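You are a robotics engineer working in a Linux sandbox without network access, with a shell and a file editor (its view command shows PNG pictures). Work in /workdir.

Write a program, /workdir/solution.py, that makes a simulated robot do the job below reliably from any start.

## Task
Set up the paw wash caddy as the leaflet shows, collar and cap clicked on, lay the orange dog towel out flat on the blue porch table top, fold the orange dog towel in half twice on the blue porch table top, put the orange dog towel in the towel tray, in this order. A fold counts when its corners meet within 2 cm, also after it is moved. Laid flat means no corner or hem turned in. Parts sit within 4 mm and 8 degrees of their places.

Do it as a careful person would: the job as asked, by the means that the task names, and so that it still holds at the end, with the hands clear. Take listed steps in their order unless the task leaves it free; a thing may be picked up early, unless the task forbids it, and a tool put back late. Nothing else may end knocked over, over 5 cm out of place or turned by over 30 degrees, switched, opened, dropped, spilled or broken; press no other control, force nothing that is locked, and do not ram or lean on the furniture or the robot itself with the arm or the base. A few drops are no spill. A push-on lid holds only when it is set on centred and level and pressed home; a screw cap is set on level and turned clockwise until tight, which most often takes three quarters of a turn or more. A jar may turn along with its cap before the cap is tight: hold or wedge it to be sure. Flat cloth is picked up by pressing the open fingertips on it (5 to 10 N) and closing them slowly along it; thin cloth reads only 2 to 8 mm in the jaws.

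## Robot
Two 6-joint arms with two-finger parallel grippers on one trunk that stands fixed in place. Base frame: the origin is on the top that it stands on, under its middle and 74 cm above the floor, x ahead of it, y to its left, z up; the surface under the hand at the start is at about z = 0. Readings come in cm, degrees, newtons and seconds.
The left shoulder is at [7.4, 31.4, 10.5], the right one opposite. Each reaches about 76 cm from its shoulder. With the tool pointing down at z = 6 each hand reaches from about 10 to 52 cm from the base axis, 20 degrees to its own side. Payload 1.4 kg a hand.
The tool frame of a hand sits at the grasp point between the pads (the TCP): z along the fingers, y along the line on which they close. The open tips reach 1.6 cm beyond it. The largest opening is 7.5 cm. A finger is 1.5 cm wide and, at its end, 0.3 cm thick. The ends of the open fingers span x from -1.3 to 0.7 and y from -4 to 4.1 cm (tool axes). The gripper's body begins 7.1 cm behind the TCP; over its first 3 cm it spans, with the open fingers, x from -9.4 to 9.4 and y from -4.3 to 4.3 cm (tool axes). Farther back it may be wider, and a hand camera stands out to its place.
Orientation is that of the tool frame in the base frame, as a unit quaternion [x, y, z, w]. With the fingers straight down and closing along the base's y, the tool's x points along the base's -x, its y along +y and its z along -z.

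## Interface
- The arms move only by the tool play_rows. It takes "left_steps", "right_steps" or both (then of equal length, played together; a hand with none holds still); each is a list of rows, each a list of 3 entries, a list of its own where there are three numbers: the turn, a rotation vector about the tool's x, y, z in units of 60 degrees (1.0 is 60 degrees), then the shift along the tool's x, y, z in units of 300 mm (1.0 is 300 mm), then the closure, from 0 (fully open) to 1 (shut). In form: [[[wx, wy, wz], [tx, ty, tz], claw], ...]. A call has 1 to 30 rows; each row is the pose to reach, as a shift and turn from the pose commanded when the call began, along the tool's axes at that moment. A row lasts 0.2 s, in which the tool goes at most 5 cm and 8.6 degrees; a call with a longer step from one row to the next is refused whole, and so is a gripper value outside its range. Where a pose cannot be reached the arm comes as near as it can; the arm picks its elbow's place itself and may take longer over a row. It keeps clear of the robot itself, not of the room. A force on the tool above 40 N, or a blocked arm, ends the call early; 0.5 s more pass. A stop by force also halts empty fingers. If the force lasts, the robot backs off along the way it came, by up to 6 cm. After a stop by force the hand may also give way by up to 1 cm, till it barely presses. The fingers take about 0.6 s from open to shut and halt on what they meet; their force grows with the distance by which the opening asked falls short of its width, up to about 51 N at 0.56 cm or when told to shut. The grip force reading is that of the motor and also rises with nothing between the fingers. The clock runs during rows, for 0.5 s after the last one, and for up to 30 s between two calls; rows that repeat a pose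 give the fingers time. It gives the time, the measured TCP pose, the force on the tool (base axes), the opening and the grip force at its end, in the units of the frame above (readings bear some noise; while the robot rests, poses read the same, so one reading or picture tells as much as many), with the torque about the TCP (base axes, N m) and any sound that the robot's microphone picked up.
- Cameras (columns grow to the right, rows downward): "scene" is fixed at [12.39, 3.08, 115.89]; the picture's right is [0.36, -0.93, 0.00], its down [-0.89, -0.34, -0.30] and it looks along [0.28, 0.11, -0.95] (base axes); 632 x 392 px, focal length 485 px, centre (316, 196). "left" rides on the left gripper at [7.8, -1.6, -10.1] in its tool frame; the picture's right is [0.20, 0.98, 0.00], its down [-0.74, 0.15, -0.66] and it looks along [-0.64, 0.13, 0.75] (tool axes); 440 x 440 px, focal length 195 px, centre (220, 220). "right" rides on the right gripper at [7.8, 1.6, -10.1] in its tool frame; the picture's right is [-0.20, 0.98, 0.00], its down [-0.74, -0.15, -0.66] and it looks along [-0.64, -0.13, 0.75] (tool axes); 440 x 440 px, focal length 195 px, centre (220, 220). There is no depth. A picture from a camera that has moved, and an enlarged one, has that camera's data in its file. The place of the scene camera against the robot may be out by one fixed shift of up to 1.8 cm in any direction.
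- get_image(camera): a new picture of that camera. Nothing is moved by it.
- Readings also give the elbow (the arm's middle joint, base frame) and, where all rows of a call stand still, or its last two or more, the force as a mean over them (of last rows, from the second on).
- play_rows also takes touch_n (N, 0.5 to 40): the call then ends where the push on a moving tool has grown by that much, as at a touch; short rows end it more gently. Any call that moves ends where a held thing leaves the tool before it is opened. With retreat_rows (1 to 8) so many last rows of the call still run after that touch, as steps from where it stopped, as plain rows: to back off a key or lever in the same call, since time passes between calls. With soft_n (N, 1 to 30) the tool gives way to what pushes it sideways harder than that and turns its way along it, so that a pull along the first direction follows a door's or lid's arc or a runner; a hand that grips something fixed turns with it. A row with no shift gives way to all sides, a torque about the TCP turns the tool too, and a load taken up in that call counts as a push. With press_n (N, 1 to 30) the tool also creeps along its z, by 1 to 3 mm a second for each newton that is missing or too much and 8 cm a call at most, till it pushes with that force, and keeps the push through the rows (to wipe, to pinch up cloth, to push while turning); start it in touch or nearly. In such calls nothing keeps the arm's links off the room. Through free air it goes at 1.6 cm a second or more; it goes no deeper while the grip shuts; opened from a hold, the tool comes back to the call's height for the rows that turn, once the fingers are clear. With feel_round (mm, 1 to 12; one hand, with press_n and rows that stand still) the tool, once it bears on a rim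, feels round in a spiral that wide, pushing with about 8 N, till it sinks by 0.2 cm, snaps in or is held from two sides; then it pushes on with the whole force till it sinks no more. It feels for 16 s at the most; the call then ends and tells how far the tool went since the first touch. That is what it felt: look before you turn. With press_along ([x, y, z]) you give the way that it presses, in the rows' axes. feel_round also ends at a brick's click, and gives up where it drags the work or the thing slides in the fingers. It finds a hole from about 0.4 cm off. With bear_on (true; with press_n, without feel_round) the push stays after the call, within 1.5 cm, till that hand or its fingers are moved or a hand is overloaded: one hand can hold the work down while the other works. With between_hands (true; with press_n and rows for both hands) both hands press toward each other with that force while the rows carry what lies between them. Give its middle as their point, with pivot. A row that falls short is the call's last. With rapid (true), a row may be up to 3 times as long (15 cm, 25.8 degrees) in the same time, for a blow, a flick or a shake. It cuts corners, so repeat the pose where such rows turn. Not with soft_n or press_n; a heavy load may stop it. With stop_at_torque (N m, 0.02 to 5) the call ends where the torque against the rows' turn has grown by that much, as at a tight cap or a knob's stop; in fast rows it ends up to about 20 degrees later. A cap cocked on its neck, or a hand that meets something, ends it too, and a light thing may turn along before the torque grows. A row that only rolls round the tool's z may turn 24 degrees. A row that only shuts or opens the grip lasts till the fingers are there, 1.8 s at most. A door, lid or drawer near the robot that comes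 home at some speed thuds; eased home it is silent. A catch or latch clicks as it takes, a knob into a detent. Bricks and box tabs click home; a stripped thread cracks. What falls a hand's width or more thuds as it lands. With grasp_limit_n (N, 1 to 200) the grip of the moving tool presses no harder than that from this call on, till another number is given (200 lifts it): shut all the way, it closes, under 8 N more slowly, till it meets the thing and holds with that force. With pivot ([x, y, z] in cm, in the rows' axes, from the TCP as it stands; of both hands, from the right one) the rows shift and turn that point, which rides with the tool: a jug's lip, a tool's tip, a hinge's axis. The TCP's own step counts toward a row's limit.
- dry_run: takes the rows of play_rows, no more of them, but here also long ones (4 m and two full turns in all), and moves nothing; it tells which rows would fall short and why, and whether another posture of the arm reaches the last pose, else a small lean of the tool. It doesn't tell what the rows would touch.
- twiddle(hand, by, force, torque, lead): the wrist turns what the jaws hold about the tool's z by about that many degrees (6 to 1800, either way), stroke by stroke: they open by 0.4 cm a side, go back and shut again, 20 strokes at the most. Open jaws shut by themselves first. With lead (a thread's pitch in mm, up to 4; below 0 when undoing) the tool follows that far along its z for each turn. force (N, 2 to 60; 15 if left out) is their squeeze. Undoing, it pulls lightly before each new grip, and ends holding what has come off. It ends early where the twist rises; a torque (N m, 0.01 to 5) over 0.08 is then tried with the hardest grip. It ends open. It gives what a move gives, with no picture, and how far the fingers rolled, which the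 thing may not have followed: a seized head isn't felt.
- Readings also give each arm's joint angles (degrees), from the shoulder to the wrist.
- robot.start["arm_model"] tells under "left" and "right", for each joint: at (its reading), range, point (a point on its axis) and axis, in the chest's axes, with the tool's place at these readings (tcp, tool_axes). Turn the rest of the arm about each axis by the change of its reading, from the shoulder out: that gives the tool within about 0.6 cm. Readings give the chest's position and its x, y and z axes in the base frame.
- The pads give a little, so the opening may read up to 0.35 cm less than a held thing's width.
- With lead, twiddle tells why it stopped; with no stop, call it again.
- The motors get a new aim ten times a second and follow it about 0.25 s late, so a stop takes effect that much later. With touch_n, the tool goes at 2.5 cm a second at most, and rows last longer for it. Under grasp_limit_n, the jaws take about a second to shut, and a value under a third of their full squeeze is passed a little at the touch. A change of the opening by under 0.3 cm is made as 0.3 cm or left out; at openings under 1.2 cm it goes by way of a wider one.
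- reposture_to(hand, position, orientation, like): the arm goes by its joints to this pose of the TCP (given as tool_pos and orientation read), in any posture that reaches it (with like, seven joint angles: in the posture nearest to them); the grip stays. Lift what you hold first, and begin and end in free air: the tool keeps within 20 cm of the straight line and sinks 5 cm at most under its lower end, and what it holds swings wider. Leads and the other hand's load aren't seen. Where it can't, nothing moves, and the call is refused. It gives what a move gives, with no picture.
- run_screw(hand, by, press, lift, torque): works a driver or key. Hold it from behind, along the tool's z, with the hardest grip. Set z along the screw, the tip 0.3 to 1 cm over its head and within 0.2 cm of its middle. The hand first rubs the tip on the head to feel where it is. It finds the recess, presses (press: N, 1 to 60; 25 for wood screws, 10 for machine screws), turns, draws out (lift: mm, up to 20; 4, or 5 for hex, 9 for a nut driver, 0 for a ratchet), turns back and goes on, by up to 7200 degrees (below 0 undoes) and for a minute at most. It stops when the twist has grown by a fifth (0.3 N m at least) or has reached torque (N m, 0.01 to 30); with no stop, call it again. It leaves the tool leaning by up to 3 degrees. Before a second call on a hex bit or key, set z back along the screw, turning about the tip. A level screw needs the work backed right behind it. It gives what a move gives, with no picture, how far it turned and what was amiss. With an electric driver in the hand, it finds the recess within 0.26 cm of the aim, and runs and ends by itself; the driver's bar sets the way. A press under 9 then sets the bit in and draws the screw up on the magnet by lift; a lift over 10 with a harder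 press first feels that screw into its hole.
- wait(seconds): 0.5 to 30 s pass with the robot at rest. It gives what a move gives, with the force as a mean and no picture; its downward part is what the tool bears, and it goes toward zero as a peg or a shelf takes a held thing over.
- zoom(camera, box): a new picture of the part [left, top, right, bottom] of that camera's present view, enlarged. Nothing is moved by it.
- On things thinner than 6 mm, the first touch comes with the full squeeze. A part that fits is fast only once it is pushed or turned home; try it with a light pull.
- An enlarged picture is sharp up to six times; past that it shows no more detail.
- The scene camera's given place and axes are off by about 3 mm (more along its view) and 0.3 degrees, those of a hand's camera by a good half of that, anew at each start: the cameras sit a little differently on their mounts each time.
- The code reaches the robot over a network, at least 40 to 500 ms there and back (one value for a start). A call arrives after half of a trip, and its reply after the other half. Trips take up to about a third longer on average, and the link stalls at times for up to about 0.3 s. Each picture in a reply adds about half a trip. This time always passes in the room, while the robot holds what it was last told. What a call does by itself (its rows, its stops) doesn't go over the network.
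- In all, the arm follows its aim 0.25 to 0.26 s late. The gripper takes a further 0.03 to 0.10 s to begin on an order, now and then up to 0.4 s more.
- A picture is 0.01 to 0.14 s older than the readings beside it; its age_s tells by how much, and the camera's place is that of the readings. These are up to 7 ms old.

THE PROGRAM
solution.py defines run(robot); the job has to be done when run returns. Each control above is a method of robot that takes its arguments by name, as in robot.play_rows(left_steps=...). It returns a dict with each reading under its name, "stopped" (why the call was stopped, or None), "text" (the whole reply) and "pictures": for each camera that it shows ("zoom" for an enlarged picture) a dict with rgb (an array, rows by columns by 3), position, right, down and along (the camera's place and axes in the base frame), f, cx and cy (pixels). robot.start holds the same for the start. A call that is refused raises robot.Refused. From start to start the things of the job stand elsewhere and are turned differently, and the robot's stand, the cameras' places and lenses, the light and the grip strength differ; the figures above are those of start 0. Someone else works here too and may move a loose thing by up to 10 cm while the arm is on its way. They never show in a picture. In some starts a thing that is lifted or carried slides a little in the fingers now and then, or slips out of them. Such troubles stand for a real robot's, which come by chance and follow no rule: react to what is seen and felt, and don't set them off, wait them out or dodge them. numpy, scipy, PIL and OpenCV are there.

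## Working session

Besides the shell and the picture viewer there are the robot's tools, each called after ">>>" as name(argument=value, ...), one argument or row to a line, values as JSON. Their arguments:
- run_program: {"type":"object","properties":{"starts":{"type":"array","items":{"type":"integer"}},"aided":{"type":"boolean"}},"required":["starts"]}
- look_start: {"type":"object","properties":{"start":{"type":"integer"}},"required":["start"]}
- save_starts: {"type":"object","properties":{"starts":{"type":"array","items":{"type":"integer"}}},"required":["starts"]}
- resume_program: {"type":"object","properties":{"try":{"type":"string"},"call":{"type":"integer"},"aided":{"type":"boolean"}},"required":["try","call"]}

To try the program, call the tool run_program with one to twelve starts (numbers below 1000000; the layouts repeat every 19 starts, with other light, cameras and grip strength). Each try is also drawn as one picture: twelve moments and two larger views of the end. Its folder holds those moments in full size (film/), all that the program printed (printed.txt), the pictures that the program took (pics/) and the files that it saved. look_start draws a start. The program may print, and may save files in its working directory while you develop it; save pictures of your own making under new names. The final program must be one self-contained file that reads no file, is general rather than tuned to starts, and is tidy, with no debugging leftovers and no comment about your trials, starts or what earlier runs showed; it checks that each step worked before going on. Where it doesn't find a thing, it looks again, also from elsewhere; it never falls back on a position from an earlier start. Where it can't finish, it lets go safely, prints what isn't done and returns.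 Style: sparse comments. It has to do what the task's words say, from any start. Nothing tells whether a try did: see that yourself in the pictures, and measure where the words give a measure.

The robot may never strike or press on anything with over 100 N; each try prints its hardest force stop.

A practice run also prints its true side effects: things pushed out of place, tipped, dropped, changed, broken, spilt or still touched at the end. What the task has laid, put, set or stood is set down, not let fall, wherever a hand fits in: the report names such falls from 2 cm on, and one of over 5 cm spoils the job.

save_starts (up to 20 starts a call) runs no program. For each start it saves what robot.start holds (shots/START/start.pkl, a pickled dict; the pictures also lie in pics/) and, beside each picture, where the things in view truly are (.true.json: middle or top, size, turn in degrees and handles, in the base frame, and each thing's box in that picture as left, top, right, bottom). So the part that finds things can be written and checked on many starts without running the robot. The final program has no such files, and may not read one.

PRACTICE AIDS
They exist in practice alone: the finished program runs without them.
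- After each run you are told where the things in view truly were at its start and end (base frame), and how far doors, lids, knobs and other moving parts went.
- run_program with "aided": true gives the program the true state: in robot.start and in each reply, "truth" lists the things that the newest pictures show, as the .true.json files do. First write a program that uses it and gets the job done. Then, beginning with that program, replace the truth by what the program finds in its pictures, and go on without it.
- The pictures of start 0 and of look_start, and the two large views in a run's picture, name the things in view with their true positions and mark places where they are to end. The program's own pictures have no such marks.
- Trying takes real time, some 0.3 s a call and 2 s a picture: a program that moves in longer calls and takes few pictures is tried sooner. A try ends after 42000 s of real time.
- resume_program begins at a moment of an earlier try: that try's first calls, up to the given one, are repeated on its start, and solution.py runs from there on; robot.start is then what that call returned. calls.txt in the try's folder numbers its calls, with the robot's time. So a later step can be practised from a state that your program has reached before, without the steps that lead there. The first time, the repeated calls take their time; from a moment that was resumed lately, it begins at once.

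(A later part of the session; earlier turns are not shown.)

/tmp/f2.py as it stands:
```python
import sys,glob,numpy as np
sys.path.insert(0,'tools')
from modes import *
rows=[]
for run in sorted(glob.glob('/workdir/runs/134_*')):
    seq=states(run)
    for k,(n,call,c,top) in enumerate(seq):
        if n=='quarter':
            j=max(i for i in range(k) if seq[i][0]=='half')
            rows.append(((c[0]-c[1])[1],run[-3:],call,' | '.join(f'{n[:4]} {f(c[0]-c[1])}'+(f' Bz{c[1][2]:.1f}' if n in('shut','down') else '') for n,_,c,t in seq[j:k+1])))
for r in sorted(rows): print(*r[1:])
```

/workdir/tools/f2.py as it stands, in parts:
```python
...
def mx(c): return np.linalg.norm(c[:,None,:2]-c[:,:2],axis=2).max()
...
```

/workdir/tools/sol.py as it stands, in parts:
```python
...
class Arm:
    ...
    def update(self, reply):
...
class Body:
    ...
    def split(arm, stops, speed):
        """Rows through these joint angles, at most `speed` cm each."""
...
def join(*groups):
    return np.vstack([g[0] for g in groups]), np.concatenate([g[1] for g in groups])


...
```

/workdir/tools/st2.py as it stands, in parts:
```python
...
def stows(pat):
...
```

View /workdir/v/a.png

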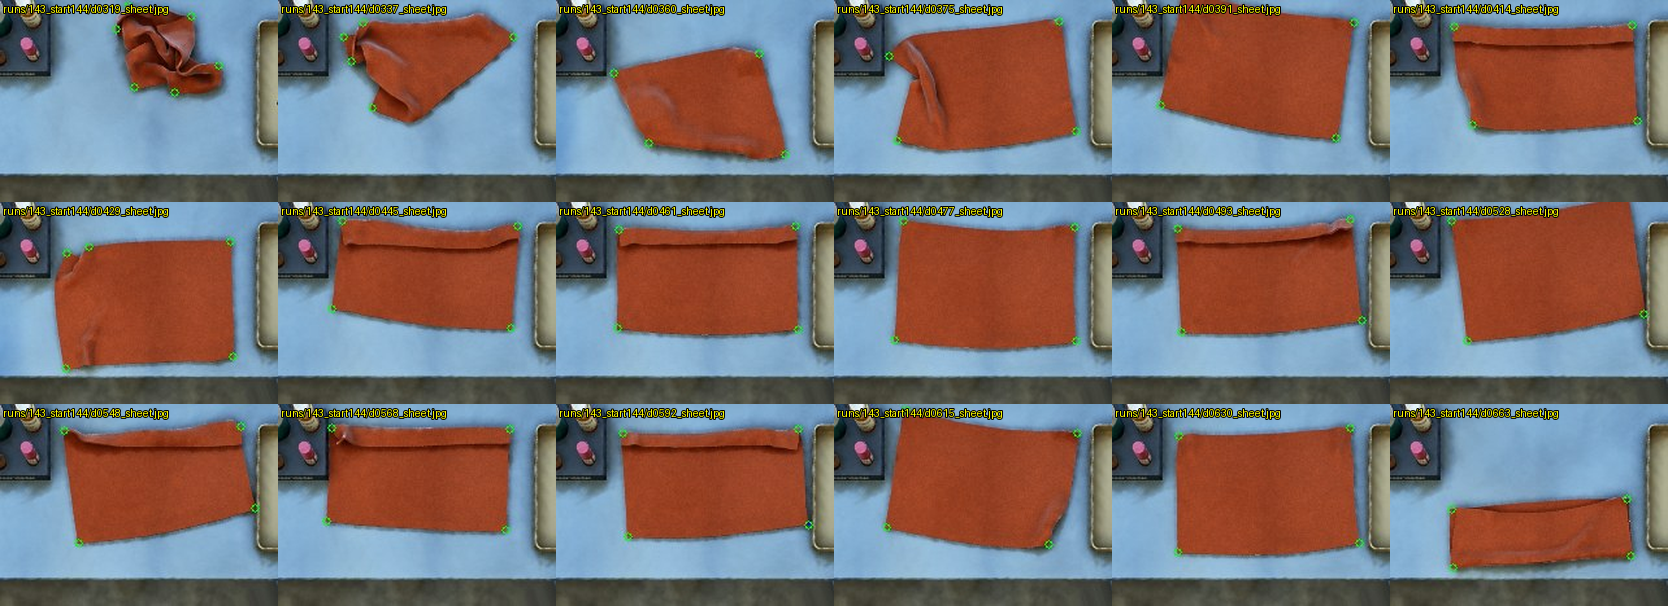

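```bash
cd /workdir && cat > tools/lifts2.py <<'E'
"""lifts2.py N: long-hem lifts by kind and previous kind"""
import sys,re,glob,ast,collections,numpy as np
def lifts(run):
    out=[];cur=None;prev=None
    for l in open(run+'/log.txt'):
        m=re.match(r'\[(\d+) .*?\] towel (\[\[.*\]\]) open (\S+)',l)
        if m:
            c=np.array(ast.literal_eval(m[2]))
            if cur and 'ends' in cur: cur['after']=c;cur['open2']=float(m[3]);cur['call2']=int(m[1]);out.append(cur);prev=cur
            else: prev=None
            cur=dict(run=run,call=int(m[1]),c=c,open=float(m[3]),failed=False,comb=False,prev=prev,ready=False)
        if not cur: continue
        m=re.match(r'\[(\d+) .*?\] pair (\S+) \[(.*?)\] \[(.*?)\] \S+ (\w+)',l)
        if m and m[5]!='None': cur.update(rating=float(m[2]),ends=np.array([m[3].split(),m[4].split()],float),way=m[5])
        if '] comb' in l: cur['comb']=True
        if 'TOWEL flat' in l and cur['prev']: cur['prev']['ready']=True
        if 'FAILED' in l: cur['failed']=True
    for o in out:
        ids=[]
        for p in o['ends']:
            d=np.linalg.norm(o['c'][:,:2]-p[:2],axis=1); ids.append(int(d.argmin()) if d.min()<2.5 else -1)
        s=set(ids)
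        o['kind']='none' if s=={-1} else 'one' if -1 in s or len(s)==1 else 'diag' if abs(ids[0]-ids[1])==2 else 'short' if s in({0,1},{2,3}) else 'long'
        a=o['after']; L=np.linalg.norm(a-np.roll(a,-1,0),axis=1); D=np.linalg.norm(a[:2]-a[2:],axis=1)
        o['flat']=bool(np.all(np.abs(L-[27.3,41.4,27.3,41.4])<1.8) and D.min()>47.6)
        o['type']={('toward',0):'T',('toward',1):'F',('outward',0):'O',('outward',1):'C'}[o['way'],o['comb']]
    return out
if __name__=='__main__':
    L=[o for r in sorted(glob.glob('/workdir/runs/*')) if int(r.split('/')[-1][:3])>=int(sys.argv[1]) and glob.glob(r+'/log.txt') for o in lifts(r)]
    G=collections.defaultdict(list)
    for o in L:
        if not o['failed']:
            p=o['prev']; G[o['kind'],o['type'],(p['type'] if p and p['kind']=='long' else '-') if o['kind']=='long' else ''].append(o)
    for k in sorted(G): print(k,len(G[k]),'flat',sum(o['flat'] for o in G[k]),'ready',sum(o['ready'] for o in G[k]),'open>.8',sum(o['open2']>.8 for o in G[k]))
    for r in sorted({o['run'] for o in L}):
        print(r[-12:],' '.join(o['kind'][0]+o['type']+('x' if o['failed'] else '%d'%min(9,o['open2']*10))+('! ' if o['ready'] else '*' if o['flat'] else '') for o in L if o['run']==r))
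E
python3 tools/lifts2.py 136
```

```text
('diag', 'O', '') 13 flat 1 ready 1 open>.8 1
('diag', 'T', '') 26 flat 0 ready 0 open>.8 0
('long', 'C', '-') 10 flat 8 ready 7 open>.8 9
('long', 'C', 'C') 1 flat 0 ready 0 open>.8 1
('long', 'C', 'F') 2 flat 2 ready 2 open>.8 2
('long', 'C', 'T') 1 flat 1 ready 1 open>.8 1
('long', 'F', '-') 8 flat 2 ready 1 open>.8 5
('long', 'F', 'C') 2 flat 0 ready 0 open>.8 1
('long', 'F', 'F') 21 flat 3 ready 1 open>.8 14
('long', 'F', 'O') 1 flat 0 ready 0 open>.8 1
('long', 'O', '-') 62 flat 19 ready 16 open>.8 38
('long', 'O', 'O') 33 flat 9 ready 7 open>.8 22
('long', 'O', 'T') 15 flat 6 ready 5 open>.8 15
('long', 'T', '-') 35 flat 7 ready 9 open>.8 22
('long', 'T', 'F') 1 flat 0 ready 1 open>.8 1
('long', 'T', 'O') 18 flat 6 ready 3 open>.8 18
('long', 'T', 'T') 10 flat 5 ready 4 open>.8 9
('none', 'C', '') 1 flat 0 ready 0 open>.8 1
('none', 'O', '') 6 flat 0 ready 0 open>.8 2
('none', 'T', '') 29 flat 0 ready 0 open>.8 0
('one', 'C', '') 4 flat 0 ready 0 open>.8 4
('one', 'F', '') 2 flat 0 ready 0 open>.8 0
('one', 'O', '') 48 flat 2 ready 1 open>.8 17
('one', 'T', '') 108 flat 2 ready 2 open>.8 19
('short', 'O', '') 6 flat 0 ready 0 open>.8 0
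136_start115 oT5 lT4 oT3 oT4 lT4 dO4 lO3 lO8 oOx oT5 oT5 lO9! 
136_start125 dO5 dO6 lT9!  nTx nTx oTx oTx oOx oOx nTx oOx oT3 oO5 oOx oOx lT9 lOx lT9* lO9! 
136_start126 oTx oTx nT4 oT4 oO8 dTx oT6 lO8 lO9 lO9!  oT4 nT7 lO9! 
136_start127 oT5 lO5 dT6 dT6 dT6 lO5 lO5 lO5 lO5 lOx lO5 lO5 lO5 oT6 lO5 lO4 oO4 dTx oO4 oO4
136_start128 dT5 oT6 lO9!  nTx nTx nT7 oT5 oT6 dT6 lO8 dTx lO9 lT9* lO9 lO9
136_start130 oT4 dTx dT6 lO4 oO4 oO4 oO4 oO4 oT6 oO7 oTx oTx dTx dT5 oO9 lT8 lT8 nO7 lT8
136_start131 oT7 lOx lO8 lT9 lTx lT9 lTx oO9 lT9 lO9* lO9* lT9* lT9* lO9* lOx* lTx* lT9! 
136_start200 oT3 lO8 oT9 lO9!  nT6 lO9!  oT4 oOx oOx oOx nT5 lO5
136_start211 oTx oT5 oT6 dTx oT6 dT6 dT6 lO5 lO4 lO4 oO5 oT6 dT6 oT6 oTx oT6 lO6 lO6 lT9
136_start213 oTx oT3 dT5 oT6 lT4 dO3 lT4 dO4 dO4 lT4 lT5 oT6 oT5 oT7 lO9* lO9* lTx*
137_start124 nT5 dT5 sO7 dT6 oO9 lO9 lO9 lO8 lT8 lO9 lO9 lO9 lO9!  nT6 oO8 lO8 lO9!  oT7 oT6 lO7 oT5
137_start129 dT5 oO6 oT7 lO9!  oT7 oO8 oT8 lO9 lO9!  nT4 dOx oO5 lT9 lO8 lT8 lO8 lTx oT8 oO9! 
137_start132 oT4 lO4 oT5 lO4 oT5 lO4 oT5 lO4 oT5 oO7 oT9 lO9!  oT4 lO8 lT9 lO8 lT9 lO9 lO9 lO9!  oTx
137_start133 oT6 lO6 dT6 lO8 oT8
137_start134 oTx dO5 lT9 lO9!  oO4 oT5 oO5 oT6 oO8 lT8 oO9 lT9!  oT8 nT7 lO9 lO9! 
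137_start135 oT5 lO4 dT6 lO8 lT9 oO9* lTx!  oOx oO8 lT9!  oO4 nT4 dO9!  oT5 dO5
137_start136 oTx oT5 lO7 oT8 lO9* lT8 oO9 lT9 lT9 lT9 lO9!  oO5 oT6 oO9 lT9!  oT5 lT8
137_start137 dT4 oO7 oT7 lO9 lT9!  oO5 oT8 oT9!  oT9! 
137_start138 oT4 oOx nO5 oT7 oO7 lT9 lT9!  nO5 oT7 lT9!  oT5 oO9 lT9!  nT4
137_start139 oT5 lO5 dT6 lO8 oT9 lO9!  oT6 oO9 lO9!  lO7 lO8 oT9 oT9 oT9 lO9!  oTx dT6 lO9! 
137_start140 nT5 lO9* lT9!  oT5 lT8 lO9!  oT7 oT6 lO8 lO9 lT8 nO8 lT9!  nT4
137_start141 dT4 lO6 lT8 lO9 oT9 lO9 lT9!  dO5 oT5 lOx lT9 lO9 oT9 lO8 nT7 oO7 nT7 lO9 lO9 lO9 lO9! 
142_start134 oF4 nT6 lC9! 
143_start142 oT4 lO5 dT5 lC8 lF8 lF8 lF7 lF8 oC8 lF8 lF7 lF9!  oT4 lT5 oO5 lT9 lT9! 
143_start143 nT5 sO6 nT5 sO6 nT6 sO6 nT5 oO6 nT6 oO6 nOx oT6 oTx oO6 nT6 oO6 dT5 lC7 lC8 oT5 lC9! 
143_start144 dO5 lT6 nO9 lF9* lF7 oT9 lF7 lF8 lF9* lF8 lF9* lF8 lF8 lF8 lF9 lC9!  oT2 oT5
143_start145 oT4 lO9!  lO4 nT5 dO6 lT9 lO9!  oTx oTx oTx oT5
143_start147 dT4 lC9* lF7 oT8 lC9!  oT5 lO8 oO9 lF7 lTx oT5 oO8 lT7 nC8 lF7 lF7 lF7 oT9 lC9! 
143_start148 dT5 oT5 oT6 oC9 lC9!  oT5 lO9!  nT7 lO9!  oT4
143_start149 dT5 oT5 oT6 sO6 nT5 sO6 dO7 lF9!  oT5 lT9* lC9!  oT4 nT6 lO6 lF8 lT9! 
143_start150 oT6 lO9!  nO6 lT7 oO8 lF9 lF9* lF7 lF8 lF9 lC9!  lOx nT5 oC9 lF9* lF8
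143_start151 dT5 lO8 lT9 lT9!  oTx oT5 lC9!  nT4
143_start152 oT5 oO7 lT9!  oT6 lO7 lO6 oT7 lO6 oT7 lO9!  nT5 oF7 oC8
143_start153 oT5 oO7 oT7 oO7 lT7 oO9 lT9!  oT5 lC9!  oT6 oOx lT4 dTx oT5 lT4
```

```bash
cd /workdir && cat > tools/f1.py <<'E'
"""f1.py RUNGLOB: fold 1 table"""
import sys,re,glob,ast,numpy as np
np.set_printoptions(suppress=True,precision=1,floatmode='fixed',linewidth=250,sign='+')
def folds(pat):
  out=[]
  for R in sorted(glob.glob('/workdir/runs/'+pat+'*')):
    cur=None;P={}
    for l in open(R+'/log.txt'):
        if 'PARAMS ' in l: P=ast.literal_eval(l.split('PARAMS')[1].strip())
        m=re.search(r'\[(\d+) .*TOWEL (\w+) (\[\[.*\]\])',l)
        if m:
            c=np.array(ast.literal_eval(m.group(3))); st=m.group(2)
            if st=='flat': order=[int(np.argmax((c-c.mean(0))[:,:2]@d)) for d in ([-1,1],[1,1],[1,-1],[-1,-1])]; cur=dict(run=R,call=int(m[1]),P=P,corner=[])
            if cur is not None:
                cur[st]=c[order]; cur[st+'_call']=int(m[1])
                if st=='half': out.append(cur); cur=None
        if cur is not None:
            m=re.search(r'\] (holds|shut|grip|share|placed) (.*)',l)
            if m: cur['_'+m[1]]=np.array(re.findall(r'-?\d+\.?\d*',m[2]),float)
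            m=re.search(r'\] corner (\w+) (.*)',l)
            if m: cur['corner'].append((m[1],np.array(re.findall(r'-?\d+\.?\d*',m[2]),float)))
  return out
if __name__=='__main__':
  F=[o for p in sys.argv[1:] for o in folds(p)]
  for o in sorted(F,key=lambda o:(o['half'][0]-o['half'][1])[0]):
    H,S,D,FL=o['half'],o['shut'],o['down'],o['flat']
    print(o['run'][-12:-9],o['run'][-3:],'%4d'%o['call'],'AB',(H[0]-H[1])[:2],'DC',(H[3]-H[2])[:2],'A',FL[0],'hold',o['_holds'],'tipz',o['_shut'][[2,7]],'g %.2f %.2f'%tuple(o['_grip']),'shutA',S[0]-FL[0],'shutD',S[3]-FL[3],'downA',D[0]-D[1],'downD',D[3]-D[2])
E
python3 tools/f1.py 143 137
```

```text
137 129  594 AB [-0.9 -1.5] DC [+0.2 -0.1] A [+25.7 +19.0  +0.3] hold [+2.6 +3.4 +2.6 +3.3] tipz [+0.4 +0.4] g 0.69 0.25 shutA [-0.4 -0.7 +0.0] shutD [-0.1 +0.2 +1.5] downA [-1.9 -1.8 +1.4] downD [-0.6 +0.0 +1.7]
143 149  936 AB [-0.6 -1.0] DC [-0.2 -0.4] A [+22.6 +17.9  +0.3] hold [+2.6 +3.3 +2.6 +3.4] tipz [+0.2 +0.1] g 0.26 0.77 shutA [+0.3 -0.2 +0.0] shutD [+0.0 +0.2 +0.9] downA [-1.1 -2.3 +1.9] downD [-1.6 +0.7 +2.5]
137 139  797 AB [-0.5 -1.6] DC [-0.1 +0.1] A [+29.5 +19.8  +0.3] hold [+2.5 +3.4 +2.3 +3.2] tipz [+0.0 +0.5] g 0.29 0.24 shutA [+1.0 -0.4 +0.5] shutD [-0.6 +0.4 +1.7] downA [-1.6 -0.4 +1.2] downD [-0.8 +0.1 +1.9]
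137 140  582 AB [-0.4 -1.2] DC [-0.5 -0.5] A [+26.0 +19.7  +0.3] hold [+2.5 +3.2 +2.6 +3.4] tipz [+0.2 +0.2] g 0.28 0.47 shutA [-0.3 -0.4 +1.8] shutD [-0.4 +0.1 -0.2] downA [-1.4 -1.2 +2.1] downD [-0.8 +0.0 +0.6]
137 141  791 AB [-0.4 -1.7] DC [+0.3 -0.3] A [+27.5 +19.4  +0.3] hold [+2.6 +3.2 +2.7 +3.3] tipz [+0.1 +0.3] g 0.28 0.25 shutA [+0.4 -0.7 +1.8] shutD [-0.6 +0.2 +1.5] downA [-1.7 -1.9 +2.3] downD [-0.4 -0.4 +1.8]
143 153  658 AB [-0.3 -1.8] DC [+0.2 -0.2] A [+28.1 +21.0  +0.4] hold [+2.4 +3.3 +2.5 +3.3] tipz [+0.3 +0.4] g 0.27 0.41 shutA [+0.5 -0.8 +1.8] shutD [-0.5 +0.1 +1.5] downA [-1.7 -1.9 +2.1] downD [-0.3 +0.0 +1.5]
137 137  780 AB [-0.2 -1.8] DC [-0.2 +0.0] A [+20.3 +19.4  +0.3] hold [+2.8 +3.3 +2.8 +3.3] tipz [+0.3 +0.3] g 0.27 0.27 shutA [+1.3 -0.4 +1.8] shutD [-0.1 +1.0 +1.3] downA [-1.6 -1.9 +2.2] downD [-0.8 +0.7 +1.8]
137 124  595 AB [-0.2 -1.7] DC [-0.3 -0.1] A [+26.6 +20.0  +0.3] hold [+2.9 +3.5 +2.8 +3.4] tipz [+0.2 +0.1] g 0.26 0.26 shutA [+0.6 -1.5 +2.1] shutD [-0.1 +1.1 +2.1] downA [-1.6 -2.5 +2.7] downD [-1.0 +0.2 +1.8]
137 135  647 AB [-0.2 +0.2] DC [+0.1 -0.1] A [+23.7 +18.7  +0.3] hold [+2.6 +3.1 +2.5 +3.4] tipz [+0.3 +0.2] g 0.39 0.35 shutA [+0.5 +0.1 +0.0] shutD [-0.4 +0.1 +1.5] downA [-2.7 -0.7 +1.2] downD [-0.8 -0.2 +2.1]
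137 139  405 AB [-0.2 -1.7] DC [-0.3 -0.2] A [+29.2 +19.3  +0.3] hold [+2.6 +3.6 +2.6 +3.1] tipz [+0.0 +0.4] g 0.31 0.24 shutA [+1.5 -0.4 +0.7] shutD [+0.7 +0.6 +1.2] downA [-1.9 -1.1 +1.1] downD [-1.3 +0.3 +1.8]
143 145  619 AB [-0.1 -1.2] DC [+0.0 -0.2] A [+26.4 +18.8  +0.3] hold [+2.7 +3.3 +2.4 +3.3] tipz [+0.4 +0.4] g 0.27 0.28 shutA [-0.1 -0.1 +1.6] shutD [-0.1 +0.2 +1.5] downA [-1.0 -1.4 +1.9] downD [-0.6 -0.1 +1.8]
143 151  622 AB [-0.1 -1.7] DC [+0.2 +0.3] A [+26.2 +19.5  +0.5] hold [+2.6 +3.5 +2.6 +3.2] tipz [+0.6 +0.1] g 0.29 0.25 shutA [+0.6 -0.3 +1.4] shutD [+0.5 +0.8 +1.8] downA [-1.5 -2.0 +2.0] downD [-1.3 +0.5 +2.1]
143 152  654 AB [-0.1 -1.6] DC [-0.6 +0.7] A [+26.3 +20.0  +0.3] hold [+2.5 +3.3 +2.6 +3.2] tipz [+0.3 +0.4] g 0.27 0.27 shutA [-0.8 -0.1 +1.3] shutD [-0.6 +0.1 +0.8] downA [-0.6 -1.7 +1.6] downD [-1.4 +0.2 +1.1]
137 129  386 AB [-0.1 -1.8] DC [+0.2 +0.3] A [+26.6 +18.9  +1.1] hold [+2.9 +3.4 +2.6 +3.3] tipz [+0.4 +0.3] g 0.28 0.38 shutA [+0.2 -0.5 +0.6] shutD [+0.4 +0.4 +1.4] downA [-1.5 -2.1 +1.5] downD [-1.1 +0.7 +2.2]
137 134  872 AB [-0.1 -1.6] DC [-0.2 -0.2] A [+27.1 +19.0  +1.0] hold [+2.7 +3.5 +2.3 +3.2] tipz [+0.3 +0.4] g 0.29 0.25 shutA [+0.9 -1.9 +2.0] shutD [+0.2 +0.3 +1.4] downA [-1.6 -3.1 +3.1] downD [-0.6 +0.2 +1.3]
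137 136  519 AB [-0.1 -1.5] DC [+0.1 +0.8] A [+28.7 +20.1  +0.3] hold [+2.4 +3.4 +2.4 +3.4] tipz [+0.3 +0.4] g 0.45 0.25 shutA [+0.4 -0.7 +1.9] shutD [+0.4 -0.1 +1.1] downA [-1.5 -1.6 +1.5] downD [-0.8 +0.3 +1.3]
137 137  403 AB [-0.1 -1.1] DC [+0.2 +0.1] A [+22.9 +17.6  +0.3] hold [+2.7 +3.3 +2.5 +3.2] tipz [+0.3 +0.3] g 0.27 0.27 shutA [+0.2 -0.8 +2.0] shutD [+0.5 +0.1 +1.4] downA [-1.0 -1.8 +2.2] downD [-0.9 +0.4 +1.9]
143 149  504 AB [+0.0 -2.0] DC [-0.2 +0.1] A [+31.8 +20.0  +0.3] hold [+2.6 +3.4 +2.7 +3.4] tipz [+0.2 +0.1] g 0.26 0.68 shutA [+0.5 -0.7 +1.7] shutD [+0.0 +0.2 -0.3] downA [-1.2 -1.9 +2.3] downD [-0.4 +0.1 +0.5]
137 132  540 AB [+0.0 -1.0] DC [+0.5 +0.2] A [+29.3 +19.4  +0.3] hold [+2.6 +3.4 +2.4 +3.3] tipz [+0.1 +0.4] g 0.30 0.33 shutA [+0.8 -0.3 +0.6] shutD [+0.4 +0.3 +1.4] downA [-1.8 -0.2 +1.3] downD [-0.2 +0.2 +1.9]
137 134  679 AB [+0.0 -0.3] DC [+0.4 -0.2] A [+22.7 +17.9  +0.8] hold [+2.7 +3.3 +2.5 +3.2] tipz [+0.3 +0.4] g 0.27 0.25 shutA [+0.4 -0.1 +1.5] shutD [+0.2 -0.3 +1.1] downA [-0.7 -1.0 +2.0] downD [-0.3 -0.2 +1.8]
137 136  700 AB [+0.0 -1.7] DC [+0.0 -0.6] A [+23.5 +18.8  +0.3] hold [+2.5 +3.5 +2.4 +3.5] tipz [+0.3 +0.2] g 0.28 0.53 shutA [+0.7 -0.7 +1.8] shutD [-0.3 +0.5 +0.1] downA [-1.1 -2.2 +2.5] downD [-0.7 +0.2 +1.6]
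137 139  963 AB [+0.0 -1.8] DC [-0.4 +0.0] A [+26.4 +19.6  +0.3] hold [+2.6 +3.5 +2.6 +3.2] tipz [+0.1 +0.3] g 0.26 0.40 shutA [+1.1 -0.9 +1.1] shutD [+0.3 +0.5 +1.5] downA [-1.5 -1.7 +1.5] downD [-1.5 +0.3 +2.1]
143 148  638 AB [+0.1 -1.4] DC [-0.1 +0.2] A [+26.1 +18.6  +0.3] hold [+2.6 +3.2 +2.6 +3.4] tipz [+0.2 +0.2] g 0.28 0.54 shutA [+0.5 -0.6 +1.6] shutD [-1.1 +0.2 +0.1] downA [-1.1 -1.7 +2.3] downD [+0.0 +0.5 +0.9]
143 148  844 AB [+0.1 -1.7] DC [+0.3 -0.4] A [+27.0 +19.0  +1.3] hold [+2.6 +3.4 +2.5 +3.4] tipz [+0.3 +0.1] g 0.28 0.53 shutA [+0.5 -0.9 +0.8] shutD [-0.1 +0.4 +1.1] downA [-1.3 -1.9 +2.1] downD [-1.1 +0.2 +2.1]
137 124  774 AB [+0.1 -1.7] DC [+0.2 -0.2] A [+25.9 +18.4  +1.0] hold [+2.5 +3.3 +2.5 +3.3] tipz [+0.2 +0.1] g 0.29 0.41 shutA [+0.3 -1.0 +1.1] shutD [-0.9 +0.2 +1.2] downA [-1.2 -2.2 +2.3] downD [-0.4 -0.1 +1.9]
137 140  816 AB [+0.1 +0.2] DC [+0.6 +1.2] A [+24.0 +18.5  +0.3] hold [+2.7 +3.3 +2.7 +3.4] tipz [+0.2 +0.3] g 0.40 0.31 shutA [+0.9 -0.3 +2.2] shutD [+0.6 +0.7 +0.2] downA [-1.5 -1.2 +2.8] downD [-0.6 +1.5 +0.7]
143 144  631 AB [+0.1 -1.8] DC [-0.7 +0.9] A [+25.7 +18.6  +0.3] hold [+2.6 +3.4 +2.5 +3.4] tipz [+0.2 +0.6] g 0.29 0.25 shutA [-0.1 -0.5 +1.8] shutD [-1.3 -0.1 +0.2] downA [-1.0 -1.8 +2.0] downD [-2.8 +0.6 +1.4]
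143 145  351 AB [+0.1 -1.9] DC [+0.1 -0.2] A [+26.1 +17.9  +0.3] hold [+2.7 +3.4 +2.4 +3.2] tipz [+0.3 +0.5] g 0.27 0.27 shutA [+0.0 -0.1 +1.1] shutD [-0.1 +0.7 +0.5] downA [-0.8 -1.7 +1.5] downD [-1.3 +0.2 +1.2]
143 147  440 AB [+0.1 -1.2] DC [+0.0 +0.1] A [+28.7 +19.1  +0.9] hold [+2.8 +3.5 +2.6 +3.1] tipz [+0.4 +0.5] g 0.32 0.51 shutA [-0.3 -0.4 +1.0] shutD [-0.2 +0.1 +1.5] downA [-1.0 -0.9 +1.2] downD [-0.7 +0.1 +1.8]
143 148  460 AB [+0.1 -1.5] DC [+0.3 +0.1] A [+26.6 +19.2  +0.3] hold [+2.6 +3.2 +2.6 +3.4] tipz [+0.2 +0.1] g 0.32 0.41 shutA [+0.3 -0.7 +1.7] shutD [+0.4 +0.5 +1.4] downA [-1.1 -1.9 +2.1] downD [-0.7 +0.9 +2.4]
143 149  699 AB [+0.1 -1.5] DC [-0.4 +0.2] A [+27.7 +21.1  +0.3] hold [+2.5 +3.3 +2.5 +3.4] tipz [+0.2 +0.1] g 0.26 0.48 shutA [+0.1 -0.6 +1.7] shutD [+0.5 +0.7 +1.9] downA [-0.9 -1.5 +2.2] downD [-1.4 +0.6 +2.4]
143 153  440 AB [+0.2 -1.1] DC [+0.4 -0.3] A [+22.8 +17.6  +0.6] hold [+2.5 +3.2 +2.4 +3.4] tipz [+0.3 +0.5] g 0.36 0.23 shutA [+0.5 -0.7 +1.6] shutD [+0.4 -0.3 +1.7] downA [-0.6 -1.8 +2.0] downD [-0.2 -0.3 +1.8]
137 129  890 AB [+0.2 -1.7] DC [+0.0 -0.2] A [+25.7 +18.2  +0.6] hold [+2.5 +3.2 +2.4 +3.3] tipz [+0.4 +0.4] g 0.27 0.25 shutA [+0.5 -0.6 +1.5] shutD [+0.8 +0.4 +1.7] downA [-1.4 -2.3 +2.4] downD [-0.4 -0.1 +1.6]
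137 137  644 AB [+0.3 -1.8] DC [+1.2 -0.2] A [+23.1 +18.6  +0.4] hold [+2.7 +3.4 +2.6 +3.2] tipz [+0.3 +0.3] g 0.39 0.27 shutA [+0.6 -1.1 +0.4] shutD [-0.1 +0.3 +1.0] downA [-1.0 -2.6 +1.2] downD [-0.1 +0.4 +2.0]
137 138  454 AB [+0.3 -1.0] DC [+1.0 -0.1] A [+21.9 +18.4  +0.5] hold [+2.6 +3.3 +2.5 +3.4] tipz [+0.2 +0.2] g 0.28 0.31 shutA [+0.3 -1.2 +1.8] shutD [+1.1 +1.1 +1.8] downA [-0.5 -2.1 +2.0] downD [-1.0 +1.2 +2.5]
137 135  826 AB [+0.4 -1.1] DC [+0.1 -0.2] A [+26.3 +19.5  +0.3] hold [+2.5 +3.3 +2.6 +3.3] tipz [+0.2 +0.2] g 0.28 0.23 shutA [+0.0 -1.1 +2.0] shutD [-0.4 +0.1 +0.9] downA [-0.9 -1.9 +2.6] downD [-0.7 -0.1 +1.8]
137 134  411 AB [+0.6 -1.6] DC [-0.5 +0.4] A [+26.2 +18.7  +0.3] hold [+2.9 +3.4 +2.6 +3.3] tipz [+0.3 +0.5] g 0.30 0.25 shutA [-0.7 -0.6 +1.4] shutD [+0.1 +1.2 +0.2] downA [-1.3 -0.7 +1.9] downD [-1.7 +1.1 +0.7]
137 132  790 AB [+0.7 -2.9] DC [-0.1 +0.2] A [+26.2 +19.9  +0.3] hold [+2.8 +3.5 +2.5 +3.4] tipz [+0.1 +0.4] g 0.26 0.48 shutA [+0.9 -1.4 +1.6] shutD [+0.8 +1.4 +1.8] downA [-0.8 -2.7 +2.2] downD [-1.2 +1.3 +2.3]
137 135  453 AB [+0.7 -0.6] DC [+0.4 +0.5] A [+25.4 +17.5  +0.4] hold [+2.5 +3.2 +2.4 +3.4] tipz [+0.3 +0.2] g 0.35 0.35 shutA [+0.0 -0.4 +1.6] shutD [+0.5 +0.7 +1.8] downA [-0.9 -0.5 +2.0] downD [-0.8 +0.6 +1.9]
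143 143  707 AB [+0.8 -0.8] DC [+0.0 +0.3] A [+27.2 +18.5  +1.1] hold [+2.6 +3.2 +3.3 +3.7] tipz [+0.4 +0.4] g 0.34 0.31 shutA [-0.4 -0.3 +0.9] shutD [+0.9 +1.1 +1.0] downA [-0.3 -1.6 +1.7] downD [-1.4 +0.4 +2.0]
137 141  430 AB [+0.9 -1.2] DC [+0.5 -0.5] A [+22.7 +18.5  +0.3] hold [+2.6 +3.3 +2.3 +3.4] tipz [+0.1 +0.3] g 0.36 0.34 shutA [-0.6 -0.7 +0.7] shutD [+0.0 +0.5 +2.1] downA [-2.6 -1.9 +1.8] downD [-0.4 +0.1 +2.0]
137 138  770 AB [+0.9 -1.3] DC [+0.3 -0.9] A [+21.8 +18.9  +0.3] hold [+2.5 +3.2 +2.4 +3.3] tipz [+0.2 +0.2] g 0.25 0.25 shutA [-0.3 -0.4 +1.7] shutD [+1.0 +1.2 +2.0] downA [-0.1 -1.5 +2.3] downD [-0.9 +0.8 +2.3]
143 142  527 AB [+1.3 -1.7] DC [+0.1 +0.3] A [+32.0 +21.5  +0.3] hold [+2.8 +3.5 +2.9 +3.4] tipz [-0.0 +0.2] g 0.36 0.27 shutA [-0.4 -0.8 +0.9] shutD [+0.7 +0.7 +1.9] downA [-2.3 -2.1 +1.9] downD [-1.1 +0.5 +2.3]
143 150  459 AB [+1.3 -1.0] DC [+0.2 +0.2] A [+28.5 +20.1  +0.3] hold [+2.5 +3.3 +2.5 +3.4] tipz [+0.2 +0.1] g 0.32 0.41 shutA [-0.5 -1.4 +0.0] shutD [+0.5 +0.2 +0.6] downA [-2.6 -2.2 +1.4] downD [-1.1 +0.2 +1.9]
137 139  566 AB [+1.3 -1.3] DC [+0.0 -0.3] A [+27.5 +19.8  +0.3] hold [+2.5 +3.5 +2.4 +3.3] tipz [+0.0 +0.4] g 0.35 0.24 shutA [-0.6 -1.3 +0.4] shutD [-0.7 +0.4 +1.0] downA [-2.9 -2.5 +1.5] downD [-0.5 +0.0 +1.4]
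143 150  740 AB [+1.5 -1.3] DC [-0.1 +0.1] A [+28.7 +19.9  +0.3] hold [+2.6 +3.4 +2.6 +3.4] tipz [+0.1 +0.1] g 0.34 0.43 shutA [-0.6 -1.1 +0.3] shutD [+1.0 +0.5 +1.3] downA [-2.4 -2.1 +1.2] downD [-1.2 +0.3 +1.8]
137 138  620 AB [+1.5 -0.7] DC [+0.7 +0.2] A [+22.1 +19.8  +0.7] hold [+2.7 +3.2 +2.5 +3.3] tipz [+0.2 +0.2] g 0.36 0.50 shutA [-0.8 -1.4 +0.2] shutD [+1.0 +0.2 +1.6] downA [-2.7 -2.2 +1.2] downD [-0.5 +0.5 +1.9]
143 147  883 AB [+1.6 -1.9] DC [-0.4 -0.1] A [+25.7 +19.8  +0.3] hold [+2.8 +3.6 +2.6 +3.3] tipz [+0.3 +0.5] g 0.38 0.64 shutA [+0.9 -2.0 +2.4] shutD [-0.4 +0.1 +1.0] downA [-1.4 -3.6 +3.0] downD [-0.6 +0.1 +1.1]
143 152  387 AB [+1.8 -1.8] DC [-0.5 -0.4] A [+23.4 +18.1  +0.3] hold [+2.5 +3.3 +2.6 +3.1] tipz [+0.4 +0.2] g 0.27 0.31 shutA [+0.2 -0.1 +1.6] shutD [-0.2 -0.6 +1.1] downA [-3.6 -1.5 +2.4] downD [-1.1 -0.5 +1.7]
143 151  386 AB [+1.9 -1.6] DC [+0.9 -0.2] A [+22.8 +18.5  +0.3] hold [+2.7 +3.5 +2.6 +3.2] tipz [+0.6 +0.1] g 0.30 0.53 shutA [+0.8 -1.9 +2.9] shutD [+0.3 +1.4 +1.5] downA [-2.4 -3.4 +3.7] downD [-0.6 +1.4 +2.6]
137 140  408 AB [+2.1 -1.5] DC [-0.3 -1.2] A [+23.6 +18.7  +0.3] hold [+2.6 +3.1 +2.5 +3.3] tipz [+0.2 +0.2] g 0.37 0.40 shutA [-0.7 -0.9 +0.5] shutD [+0.2 -0.4 +1.8] downA [-2.2 -1.9 +1.4] downD [-1.0 -0.7 +1.8]
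143 142  762 AB [+2.5 -0.9] DC [+1.0 -0.3] A [+23.4 +19.2  +0.3] hold [+2.8 +3.4 +2.6 +3.2] tipz [+0.1 +0.3] g 0.27 0.27 shutA [+1.1 -1.8 +3.0] shutD [-0.4 +0.1 +1.6] downA [-1.8 -2.1 +3.9] downD [+0.0 -0.1 +2.0]
```

```bash
cd /workdir && cat > /tmp/a.py <<'E'
import sys; sys.path.insert(0,'/workdir/tools')
from st2 import *
S=stows('143')+stows('142')+stows('141')
def rot(c): return c[:,:2]@np.array([[0,1],[-1,0]])
for o in sorted(S,key=lambda o:o['P'].get('tt',17)):
    Q,Sh,H,D,T=o['quarter'],o['shut'],o['hang'],o['down'],o['tray']
    q=Q[[0,1,3],:2]-Q[2,:2]; t=rot(T); t=t[[0,1,3]]-t[2]; d=rot(D); d=d[[0,1,3]]-d[2]; s=Sh[[0,1,3],:2]-Sh[2,:2]
    print(o['run'][-3:],o['call'],'d %.1f'%o['P'].get('d4',5.7),'tt %4.1f'%o['P'].get('tt',17),'drift',*(t-q),'hold',o['_holds'],'g%.2f'%o['_grip'][0],'zsh',Sh[[2,3,0,1],2],'shutB',s[1]-q[1],'zdown',D[[2,3,0,1],2],'zT',T[[2,3,0,1],2],'%.1f>%.1f'%(mx(Q),mx(T)))
E
python3 /tmp/a.py; python3 tools/f2.py 143 | cut -c1-220
```

```text
Traceback (most recent call last):
  File "/tmp/a.py", line 3, in <module>
    S=stows('143')+stows('142')+stows('141')
      ~~~~~^^^^^^^
  File "/workdir/tools/st2.py", line 9, in stows
    if 'PARAMS' in l: P=ast.literal_eval(l.split('PARAMS')[1].strip())
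                        ~~~~~~~~~~~~~~~~^^^^^^^^^^^^^^^^^^^^^^^^^^^^^^
SyntaxError: invalid syntax
Traceback (most recent call last):
  File "/workdir/tools/f2.py", line 27, in <module>
    for o in sorted(folds(sys.argv[1]),key=lambda o:o['quarter'][1,0]-o['quarter'][2,0]):
                    ~~~~~^^^^^^^^^^^^^
  File "/workdir/tools/f2.py", line 10, in folds
    if 'PARAMS' in l: P=ast.literal_eval(l.split('PARAMS')[1].strip())
                        ~~~~~~~~~~~~~~~~^^^^^^^^^^^^^^^^^^^^^^^^^^^^^^
SyntaxError: invalid syntax
```

```bash
cd /workdir && sed -i "s/if 'PARAMS' in l/if 'PARAMS ' in l/" tools/st2.py tools/f2.py; python3 /tmp/a.py; python3 tools/f2.py 143 | cut -c1-220
```

```text
148 724 d 5.8 tt 10.0 drift [-0.3 -1.9] [+0.2 -1.7] [+0.2 -1.2] hold [+4.7 +3.4] g0.90 zsh [+1.5 +2.0 +4.7 +4.7] shutB [+0.3 -2.2] zdown [+3.6 +4.2 +7.0 +6.6] zT [+0.7 +0.9 +1.6 +2.8] 1.5>2.2
145 678 d 5.9 tt 10.4 drift [+0.5 -0.4] [+1.3 -0.4] [+0.7 +0.0] hold [+4.8 +3.3] g0.89 zsh [+1.4 +1.8 +4.9 +5.2] shutB [+1.1 -1.4] zdown [+3.2 +3.8 +7.0 +6.9] zT [+0.7 +1.2 +2.3 +2.8] 1.2>1.6
148 519 d 5.7 tt 11.7 drift [+1.2 -0.7] [+1.6 -0.3] [+0.6 -1.0] hold [+4.5 +3.1] g0.86 zsh [+1.5 +1.6 +4.4 +5.4] shutB [+0.9 -0.8] zdown [+3.4 +3.6 +6.7 +7.1] zT [+0.7 +0.9 +1.3 +2.2] 1.1>2.4
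153 719 d 5.5 tt 11.8 drift [+0.1 -0.5] [+0.4 -0.0] [+0.1 +0.2] hold [+4.5 +3.1] g1.01 zsh [+1.3 +1.7 +3.9 +4.8] shutB [+1.4 -0.8] zdown [+3.1 +3.7 +6.0 +6.5] zT [+0.7 +1.3 +2.0 +2.5] 1.0>0.8
145 440 d 6.0 tt 12.2 drift [-0.2 -1.4] [-0.2 -1.0] [+0.3 -1.0] hold [+4.6 +3.6] g0.92 zsh [+1.3 +2.8 +3.1 +5.2] shutB [+0.7 -1.9] zdown [+2.9 +4.5 +4.8 +6.5] zT [+0.8 +1.5 +1.8 +3.1] 1.6>1.9
142 821 d 6.1 tt 13.0 drift [-0.1 +0.5] [+0.5 -0.8] [+0.0 +0.9] hold [+5.0 +3.5] g0.83 zsh [+1.0 +1.7 +3.5 +4.2] shutB [+2.0 -0.7] zdown [+2.9 +3.9 +5.9 +6.5] zT [+0.7 +1.7 +2.1 +3.3] 3.1>3.3
142 585 d 5.6 tt 14.5 drift [-0.5 -0.9] [+0.0 -0.9] [+0.0 -1.2] hold [+4.4 +2.8] g0.83 zsh [+1.3 +3.3 +4.6 +4.3] shutB [+2.5 -1.0] zdown [+3.2 +5.4 +6.6 +6.0] zT [+0.7 +1.4 +1.8 +2.5] 2.8>2.8
152 713 d 6.0 tt 15.3 drift [+1.0 +0.2] [+1.4 -0.2] [+0.2 -0.3] hold [+4.6 +3.4] g0.97 zsh [+0.9 +1.8 +4.4 +5.6] shutB [+1.9 -1.3] zdown [+3.0 +4.0 +6.7 +7.6] zT [+0.7 +1.3 +1.8 +2.1] 1.7>2.6
134 681 d 5.8 tt 16.0 drift [+0.2 -0.2] [+0.9 +0.1] [-0.1 -0.6] hold [+4.5 +3.2] g0.87 zsh [+1.7 +2.7 +4.2 +4.8] shutB [+1.5 -1.3] zdown [+3.6 +4.8 +6.2 +6.6] zT [+1.3 +1.8 +2.4 +2.1] 1.9>2.5
153 527 d 5.3 tt 16.9 drift [-0.8 -0.8] [+0.1 +0.0] [-0.4 -1.0] hold [+4.3 +2.9] g0.86 zsh [+1.6 +2.0 +4.2 +4.6] shutB [+1.4 -1.0] zdown [+3.3 +3.7 +6.2 +6.2] zT [+0.7 +1.4 +2.1 +3.3] 1.4>2.5
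134 477 d 5.7 tt 17.0 drift [+0.0 -1.5] [+0.6 -1.1] [-0.2 -1.3] hold [+4.5 +3.2] g1.01 zsh [+1.2 +2.9 +4.6 +5.1] shutB [+1.9 -1.6] zdown [+3.0 +4.8 +6.6 +6.8] zT [+1.1 +2.0 +2.9 +3.2] 1.3>1.4
151 473 d 5.6 tt 17.8 drift [-2.4 -3.6] [-1.3 -2.6] [-2.3 -3.9] hold [+4.5 +3.1] g0.87 zsh [+1.6 +2.5 +2.5 +3.5] shutB [+0.9 -0.6] zdown [+0.7 +4.7 +4.6 +5.2] zT [+0.8 +0.8 +1.5 +2.7] 1.9>4.6
149 757 d 5.6 tt 18.5 drift [+0.4 -0.6] [+0.6 -0.3] [+0.3 -1.1] hold [+4.4 +3.2] g0.92 zsh [+1.4 +1.8 +2.2 +4.0] shutB [+1.5 -1.5] zdown [+3.5 +4.1 +4.3 +5.8] zT [+0.8 +1.2 +1.7 +3.1] 2.7>2.4
149 995 d 5.9 tt 19.4 drift [-1.3 -0.2] [-0.5 +0.1] [-0.8 -0.7] hold [+4.6 +3.3] g0.88 zsh [+1.9 +3.9 +4.9 +4.4] shutB [+1.1 -1.1] zdown [+4.1 +6.3 +7.1 +6.5] zT [+0.8 +1.9 +2.2 +2.1] 2.4>3.1
151 708 d 6.1 tt 19.8 drift [-1.5 -0.9] [-0.7 -0.6] [-1.1 -1.0] hold [+4.8 +3.6] g0.87 zsh [+1.6 +1.9 +4.6 +5.4] shutB [+1.5 -1.1] zdown [+3.7 +4.0 +7.0 +7.4] zT [+0.7 +1.2 +1.8 +3.0] 1.6>2.0
149 563 d 5.6 tt 21.9 drift [+0.1 +0.0] [+0.1 -0.2] [+0.3 +0.1] hold [+4.4 +3.2] g0.99 zsh [+0.8 +1.9 +4.1 +4.7] shutB [+1.3 -1.4] zdown [+2.7 +4.0 +6.4 +6.3] zT [+0.7 +1.3 +1.8 +2.5] 2.1>2.1
148 903 d 5.4 tt 22.9 drift [-0.6 -0.7] [-0.1 -0.7] [-0.5 -0.8] hold [+4.2 +3.1] g0.83 zsh [+1.1 +2.4 +4.3 +4.1] shutB [+0.9 -0.7] zdown [+3.0 +4.5 +6.5 +6.1] zT [+0.7 +1.5 +2.1 +2.6] 1.6>1.7
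147 524 d 6.0 tt 23.0 drift [-0.8 -0.1] [-0.6 -1.0] [-0.5 -0.3] hold [+4.7 +3.4] g1.06 zsh [+0.8 +1.7 +2.4 +5.3] shutB [+1.9 -1.7] zdown [+2.7 +3.8 +5.0 +7.3] zT [+0.7 +1.3 +1.8 +2.7] 1.8>2.5
144 690 d 6.0 tt 23.7 drift [-1.4 -0.7] [-0.2 -0.4] [-0.8 -0.3] hold [+4.6 +3.4] g0.90 zsh [+1.7 +3.0 +3.3 +4.8] shutB [+0.9 -1.5] zdown [+3.5 +4.9 +5.3 +6.2] zT [+1.1 +1.6 +2.2 +2.6] 1.4>2.0
150 798 d 5.3 tt 24.0 drift [-2.9 +0.5] [-2.3 +0.6] [-0.9 -0.5] hold [+4.2 +3.1] g0.85 zsh [+1.6 +3.0 +3.2 +2.7] shutB [+1.6 -1.0] zdown [+3.5 +4.5 +5.2 +4.2] zT [+0.9 +1.9 +2.1 +2.9] 3.0>5.4
147 917 b4.6 a3.3 g0.48 HAB [+1.6 -1.9] s0-B [+3.0 +0.1] ends-C [+0.5 +0.0] [+0.5 +0.1] [+0.5 +0.2] Cmv [+0.0 +0.1] down B [-4.3 +2.3] A [-2.3 +1.4] Q B [-3.3 +0.6] A [-2.0 -0.5] 3.4
150 492 b4.8 a3.2 g1.03 HAB [+1.3 -1.0] s0-B [+1.0 -0.3] ends-C [-0.7 +0.6] [-0.8 +1.0] [-1.1 +0.9] Cmv [+0.1 +0.2] down B [-3.3 +2.6] A [-2.4 +1.1] Q B [-3.1 -1.7] A [-2.0 -2.2] 3.7
150 773 b4.8 a3.3 g0.52 HAB [+1.5 -1.3] s0-B [+1.3 +0.7] ends-C [-0.8 +0.5] [-1.0 +0.3] [-1.1 +0.7] Cmv [+0.0 -0.3] down B [-4.0 +2.6] A [-1.2 +1.7] Q B [-3.0 +0.4] A [-2.1 -1.4] 3.0
149 732 b4.9 a3.2 g0.62 HAB [+0.1 -1.5] s0-B [+0.6 -0.5] ends-C [-0.0 -0.4] [-0.2 -0.7] [+0.2 -0.4] Cmv [+0.2 +0.3] down B [-3.7 +3.1] A [-2.3 +1.2] Q B [-2.7 +0.4] A [-1.9 -0.7] 2.7
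142 560 b4.6 a3.3 g0.49 HAB [+1.3 -1.7] s0-B [+1.8 -0.2] ends-C [+0.2 -0.2] [+0.3 -0.2] [+0.1 -0.1] Cmv [-0.1 +0.1] down B [-2.9 +2.8] A [-1.1 +1.6] Q B [-2.6 +0.3] A [-0.7 -0.3] 2.8
142 796 b4.6 a3.2 g1.22 HAB [+2.5 -0.9] s0-B [+1.8 -0.9] ends-C [+1.3 -0.4] [+1.3 -0.4] [+0.9 -0.3] Cmv [-0.1 -0.4] down B [-2.1 +3.4] A [-0.8 +3.2] Q B [-2.0 -0.6] A [+0.4 -1.9] 3.1
149 537 b4.8 a3.3 g0.53 HAB [+0.0 -2.0] s0-B [+0.6 -0.3] ends-C [+0.0 -0.2] [+0.2 -0.1] [-0.0 -0.2] Cmv [+0.1 +0.1] down B [-3.6 +2.6] A [-2.4 +1.2] Q B [-2.0 +0.1] A [-2.0 -0.5] 2.1
147 473 b4.6 a3.3 g0.61 HAB [+0.1 -1.2] s0-B [+1.4 -0.1] ends-C [+0.8 +0.1] [+0.9 +0.1] [+1.2 +0.2] Cmv [+0.1 -0.2] down B [-2.3 +3.1] A [-3.0 +1.8] Q B [-1.8 +0.4] A [-0.5 -0.7] 1.8
143 744 b4.8 a3.3 g0.62 HAB [+0.8 -0.8] s0-B [+0.4 +0.6] ends-C [-0.0 +0.7] [-0.4 +0.9] [-0.4 +1.0] Cmv [+0.1 +0.0] down B [-2.9 +2.3] A [-1.6 +1.6] Q B [-1.7 -0.5] A [-1.1 -1.0] 1.9
148 671 b4.7 a3.1 g0.48 HAB [+0.1 -1.4] s0-B [+0.6 +0.6] ends-C [+0.9 +0.5] [+0.7 +0.6] [+0.9 +0.6] Cmv [+0.1 -0.1] down B [-3.5 +4.1] A [-1.5 +1.7] Q B [-1.1 +1.0] A [-0.7 -0.1] 1.5
145 385 b4.6 a3.2 g0.52 HAB [+0.1 -1.9] s0-B [-0.6 +0.0] ends-C [+0.5 -0.7] [+0.4 -0.9] [+0.6 -0.4] Cmv [+0.0 +0.0] down B [-1.5 +2.1] A [-0.4 +1.1] Q B [-0.8 +0.9] A [+0.3 -0.2] 1.6
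145 653 b4.5 a3.2 g0.51 HAB [-0.1 -1.2] s0-B [-0.1 -0.4] ends-C [+0.0 -0.5] [-0.1 -0.7] [+0.0 -0.2] Cmv [+0.0 +0.0] down B [-3.1 +2.9] A [-1.6 +1.2] Q B [-0.6 +0.6] A [-1.0 -0.5] 1.2
152 422 b5.1 a3.2 g0.51 HAB [+1.8 -1.8] s0-B [+0.7 -0.4] ends-C [+0.8 -0.6] [+0.9 -1.0] [+1.0 -0.5] Cmv [+0.0 -0.1] down B [-1.2 +1.4] A [+1.4 +1.2] Q B [-0.4 +0.9] A [+1.6 +1.3] 2.6
153 694 b5.1 a3.1 g0.56 HAB [-0.3 -1.8] s0-B [-0.4 +0.3] ends-C [+0.3 +0.2] [+0.2 +0.2] [+0.3 +0.6] Cmv [+0.0 -0.4] down B [-1.1 +2.0] A [-0.3 +1.1] Q B [+0.0 +0.7] A [+0.0 +0.9] 1.0
151 420 b4.7 a3.2 g0.51 HAB [+1.9 -1.6] s0-B [+0.3 -0.5] ends-C [+1.0 -0.9] [+0.9 -1.1] [+1.3 -0.5] Cmv [+0.1 -0.2] down B [-1.9 +2.6] A [+1.6 +0.7] Q B [+0.1 +1.2] A [+1.8 +0.7] 1.9
144 664 b4.9 a3.3 g0.50 HAB [+0.1 -1.8] s0-B [-1.0 +0.1] ends-C [-0.6 +0.3] [-0.6 +0.6] [-0.1 +0.5] Cmv [-0.4 +0.5] down B [-1.7 +2.8] A [-0.4 +1.4] Q B [+0.2 +1.4] A [+0.4 +0.0] 1.4
153 474 b4.9 a3.1 g0.58 HAB [+0.2 -1.1] s0-B [-0.1 +0.3] ends-C [+0.6 +0.1] [+0.6 +0.0] [+1.0 +0.4] Cmv [+0.2 -0.1] down B [-1.9 +3.4] A [+0.2 +1.4] Q B [+0.4 +1.0] A [+0.1 -0.4] 1.4
149 969 b4.9 a3.2 g0.51 HAB [-0.6 -1.0] s0-B [-0.4 -0.5] ends-C [+0.1 -0.9] [+0.4 -1.1] [+0.9 -0.7] Cmv [+0.4 -0.3] down B [-1.7 +2.2] A [-1.1 +1.5] Q B [+0.5 +1.1] A [-0.6 -1.0] 2.4
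152 688 b4.9 a3.2 g0.62 HAB [-0.1 -1.6] s0-B [+0.4 -0.4] ends-C [+0.8 -0.3] [+0.7 -0.2] [+1.0 -0.3] Cmv [+0.0 +0.0] down B [-1.5 +2.7] A [-0.5 +2.3] Q B [+0.7 +1.6] A [+0.0 +0.8] 1.7
148 494 b4.9 a3.0 g0.55 HAB [+0.1 -1.5] s0-B [+0.5 +0.6] ends-C [+1.1 +0.6] [+1.0 +0.4] [+1.5 +0.7] Cmv [-0.2 +0.1] down B [-2.4 +4.5] A [+0.0 +1.5] Q B [+0.8 +0.7] A [+0.5 -0.3] 1.1
151 655 b4.7 a3.2 g0.53 HAB [-0.1 -1.7] s0-B [-0.6 -0.5] ends-C [+0.3 -0.4] [-0.0 -0.6] [+0.4 -0.1] Cmv [+0.2 -0.4] down B [-1.5 +3.6] A [+0.0 +1.7] Q B [+0.8 +1.4] A [+0.1 +0.4] 1.6
148 877 b4.8 a3.1 g0.46 HAB [+0.1 -1.7] s0-B [-0.0 +0.6] ends-C [+1.2 +0.2] [+1.2 -0.1] [+1.3 +0.4] Cmv [-0.1 -0.2] down B [-0.2 +2.3] A [+0.2 +1.4] Q B [+0.9 +1.1] A [+0.9 -0.5] 1.6
```

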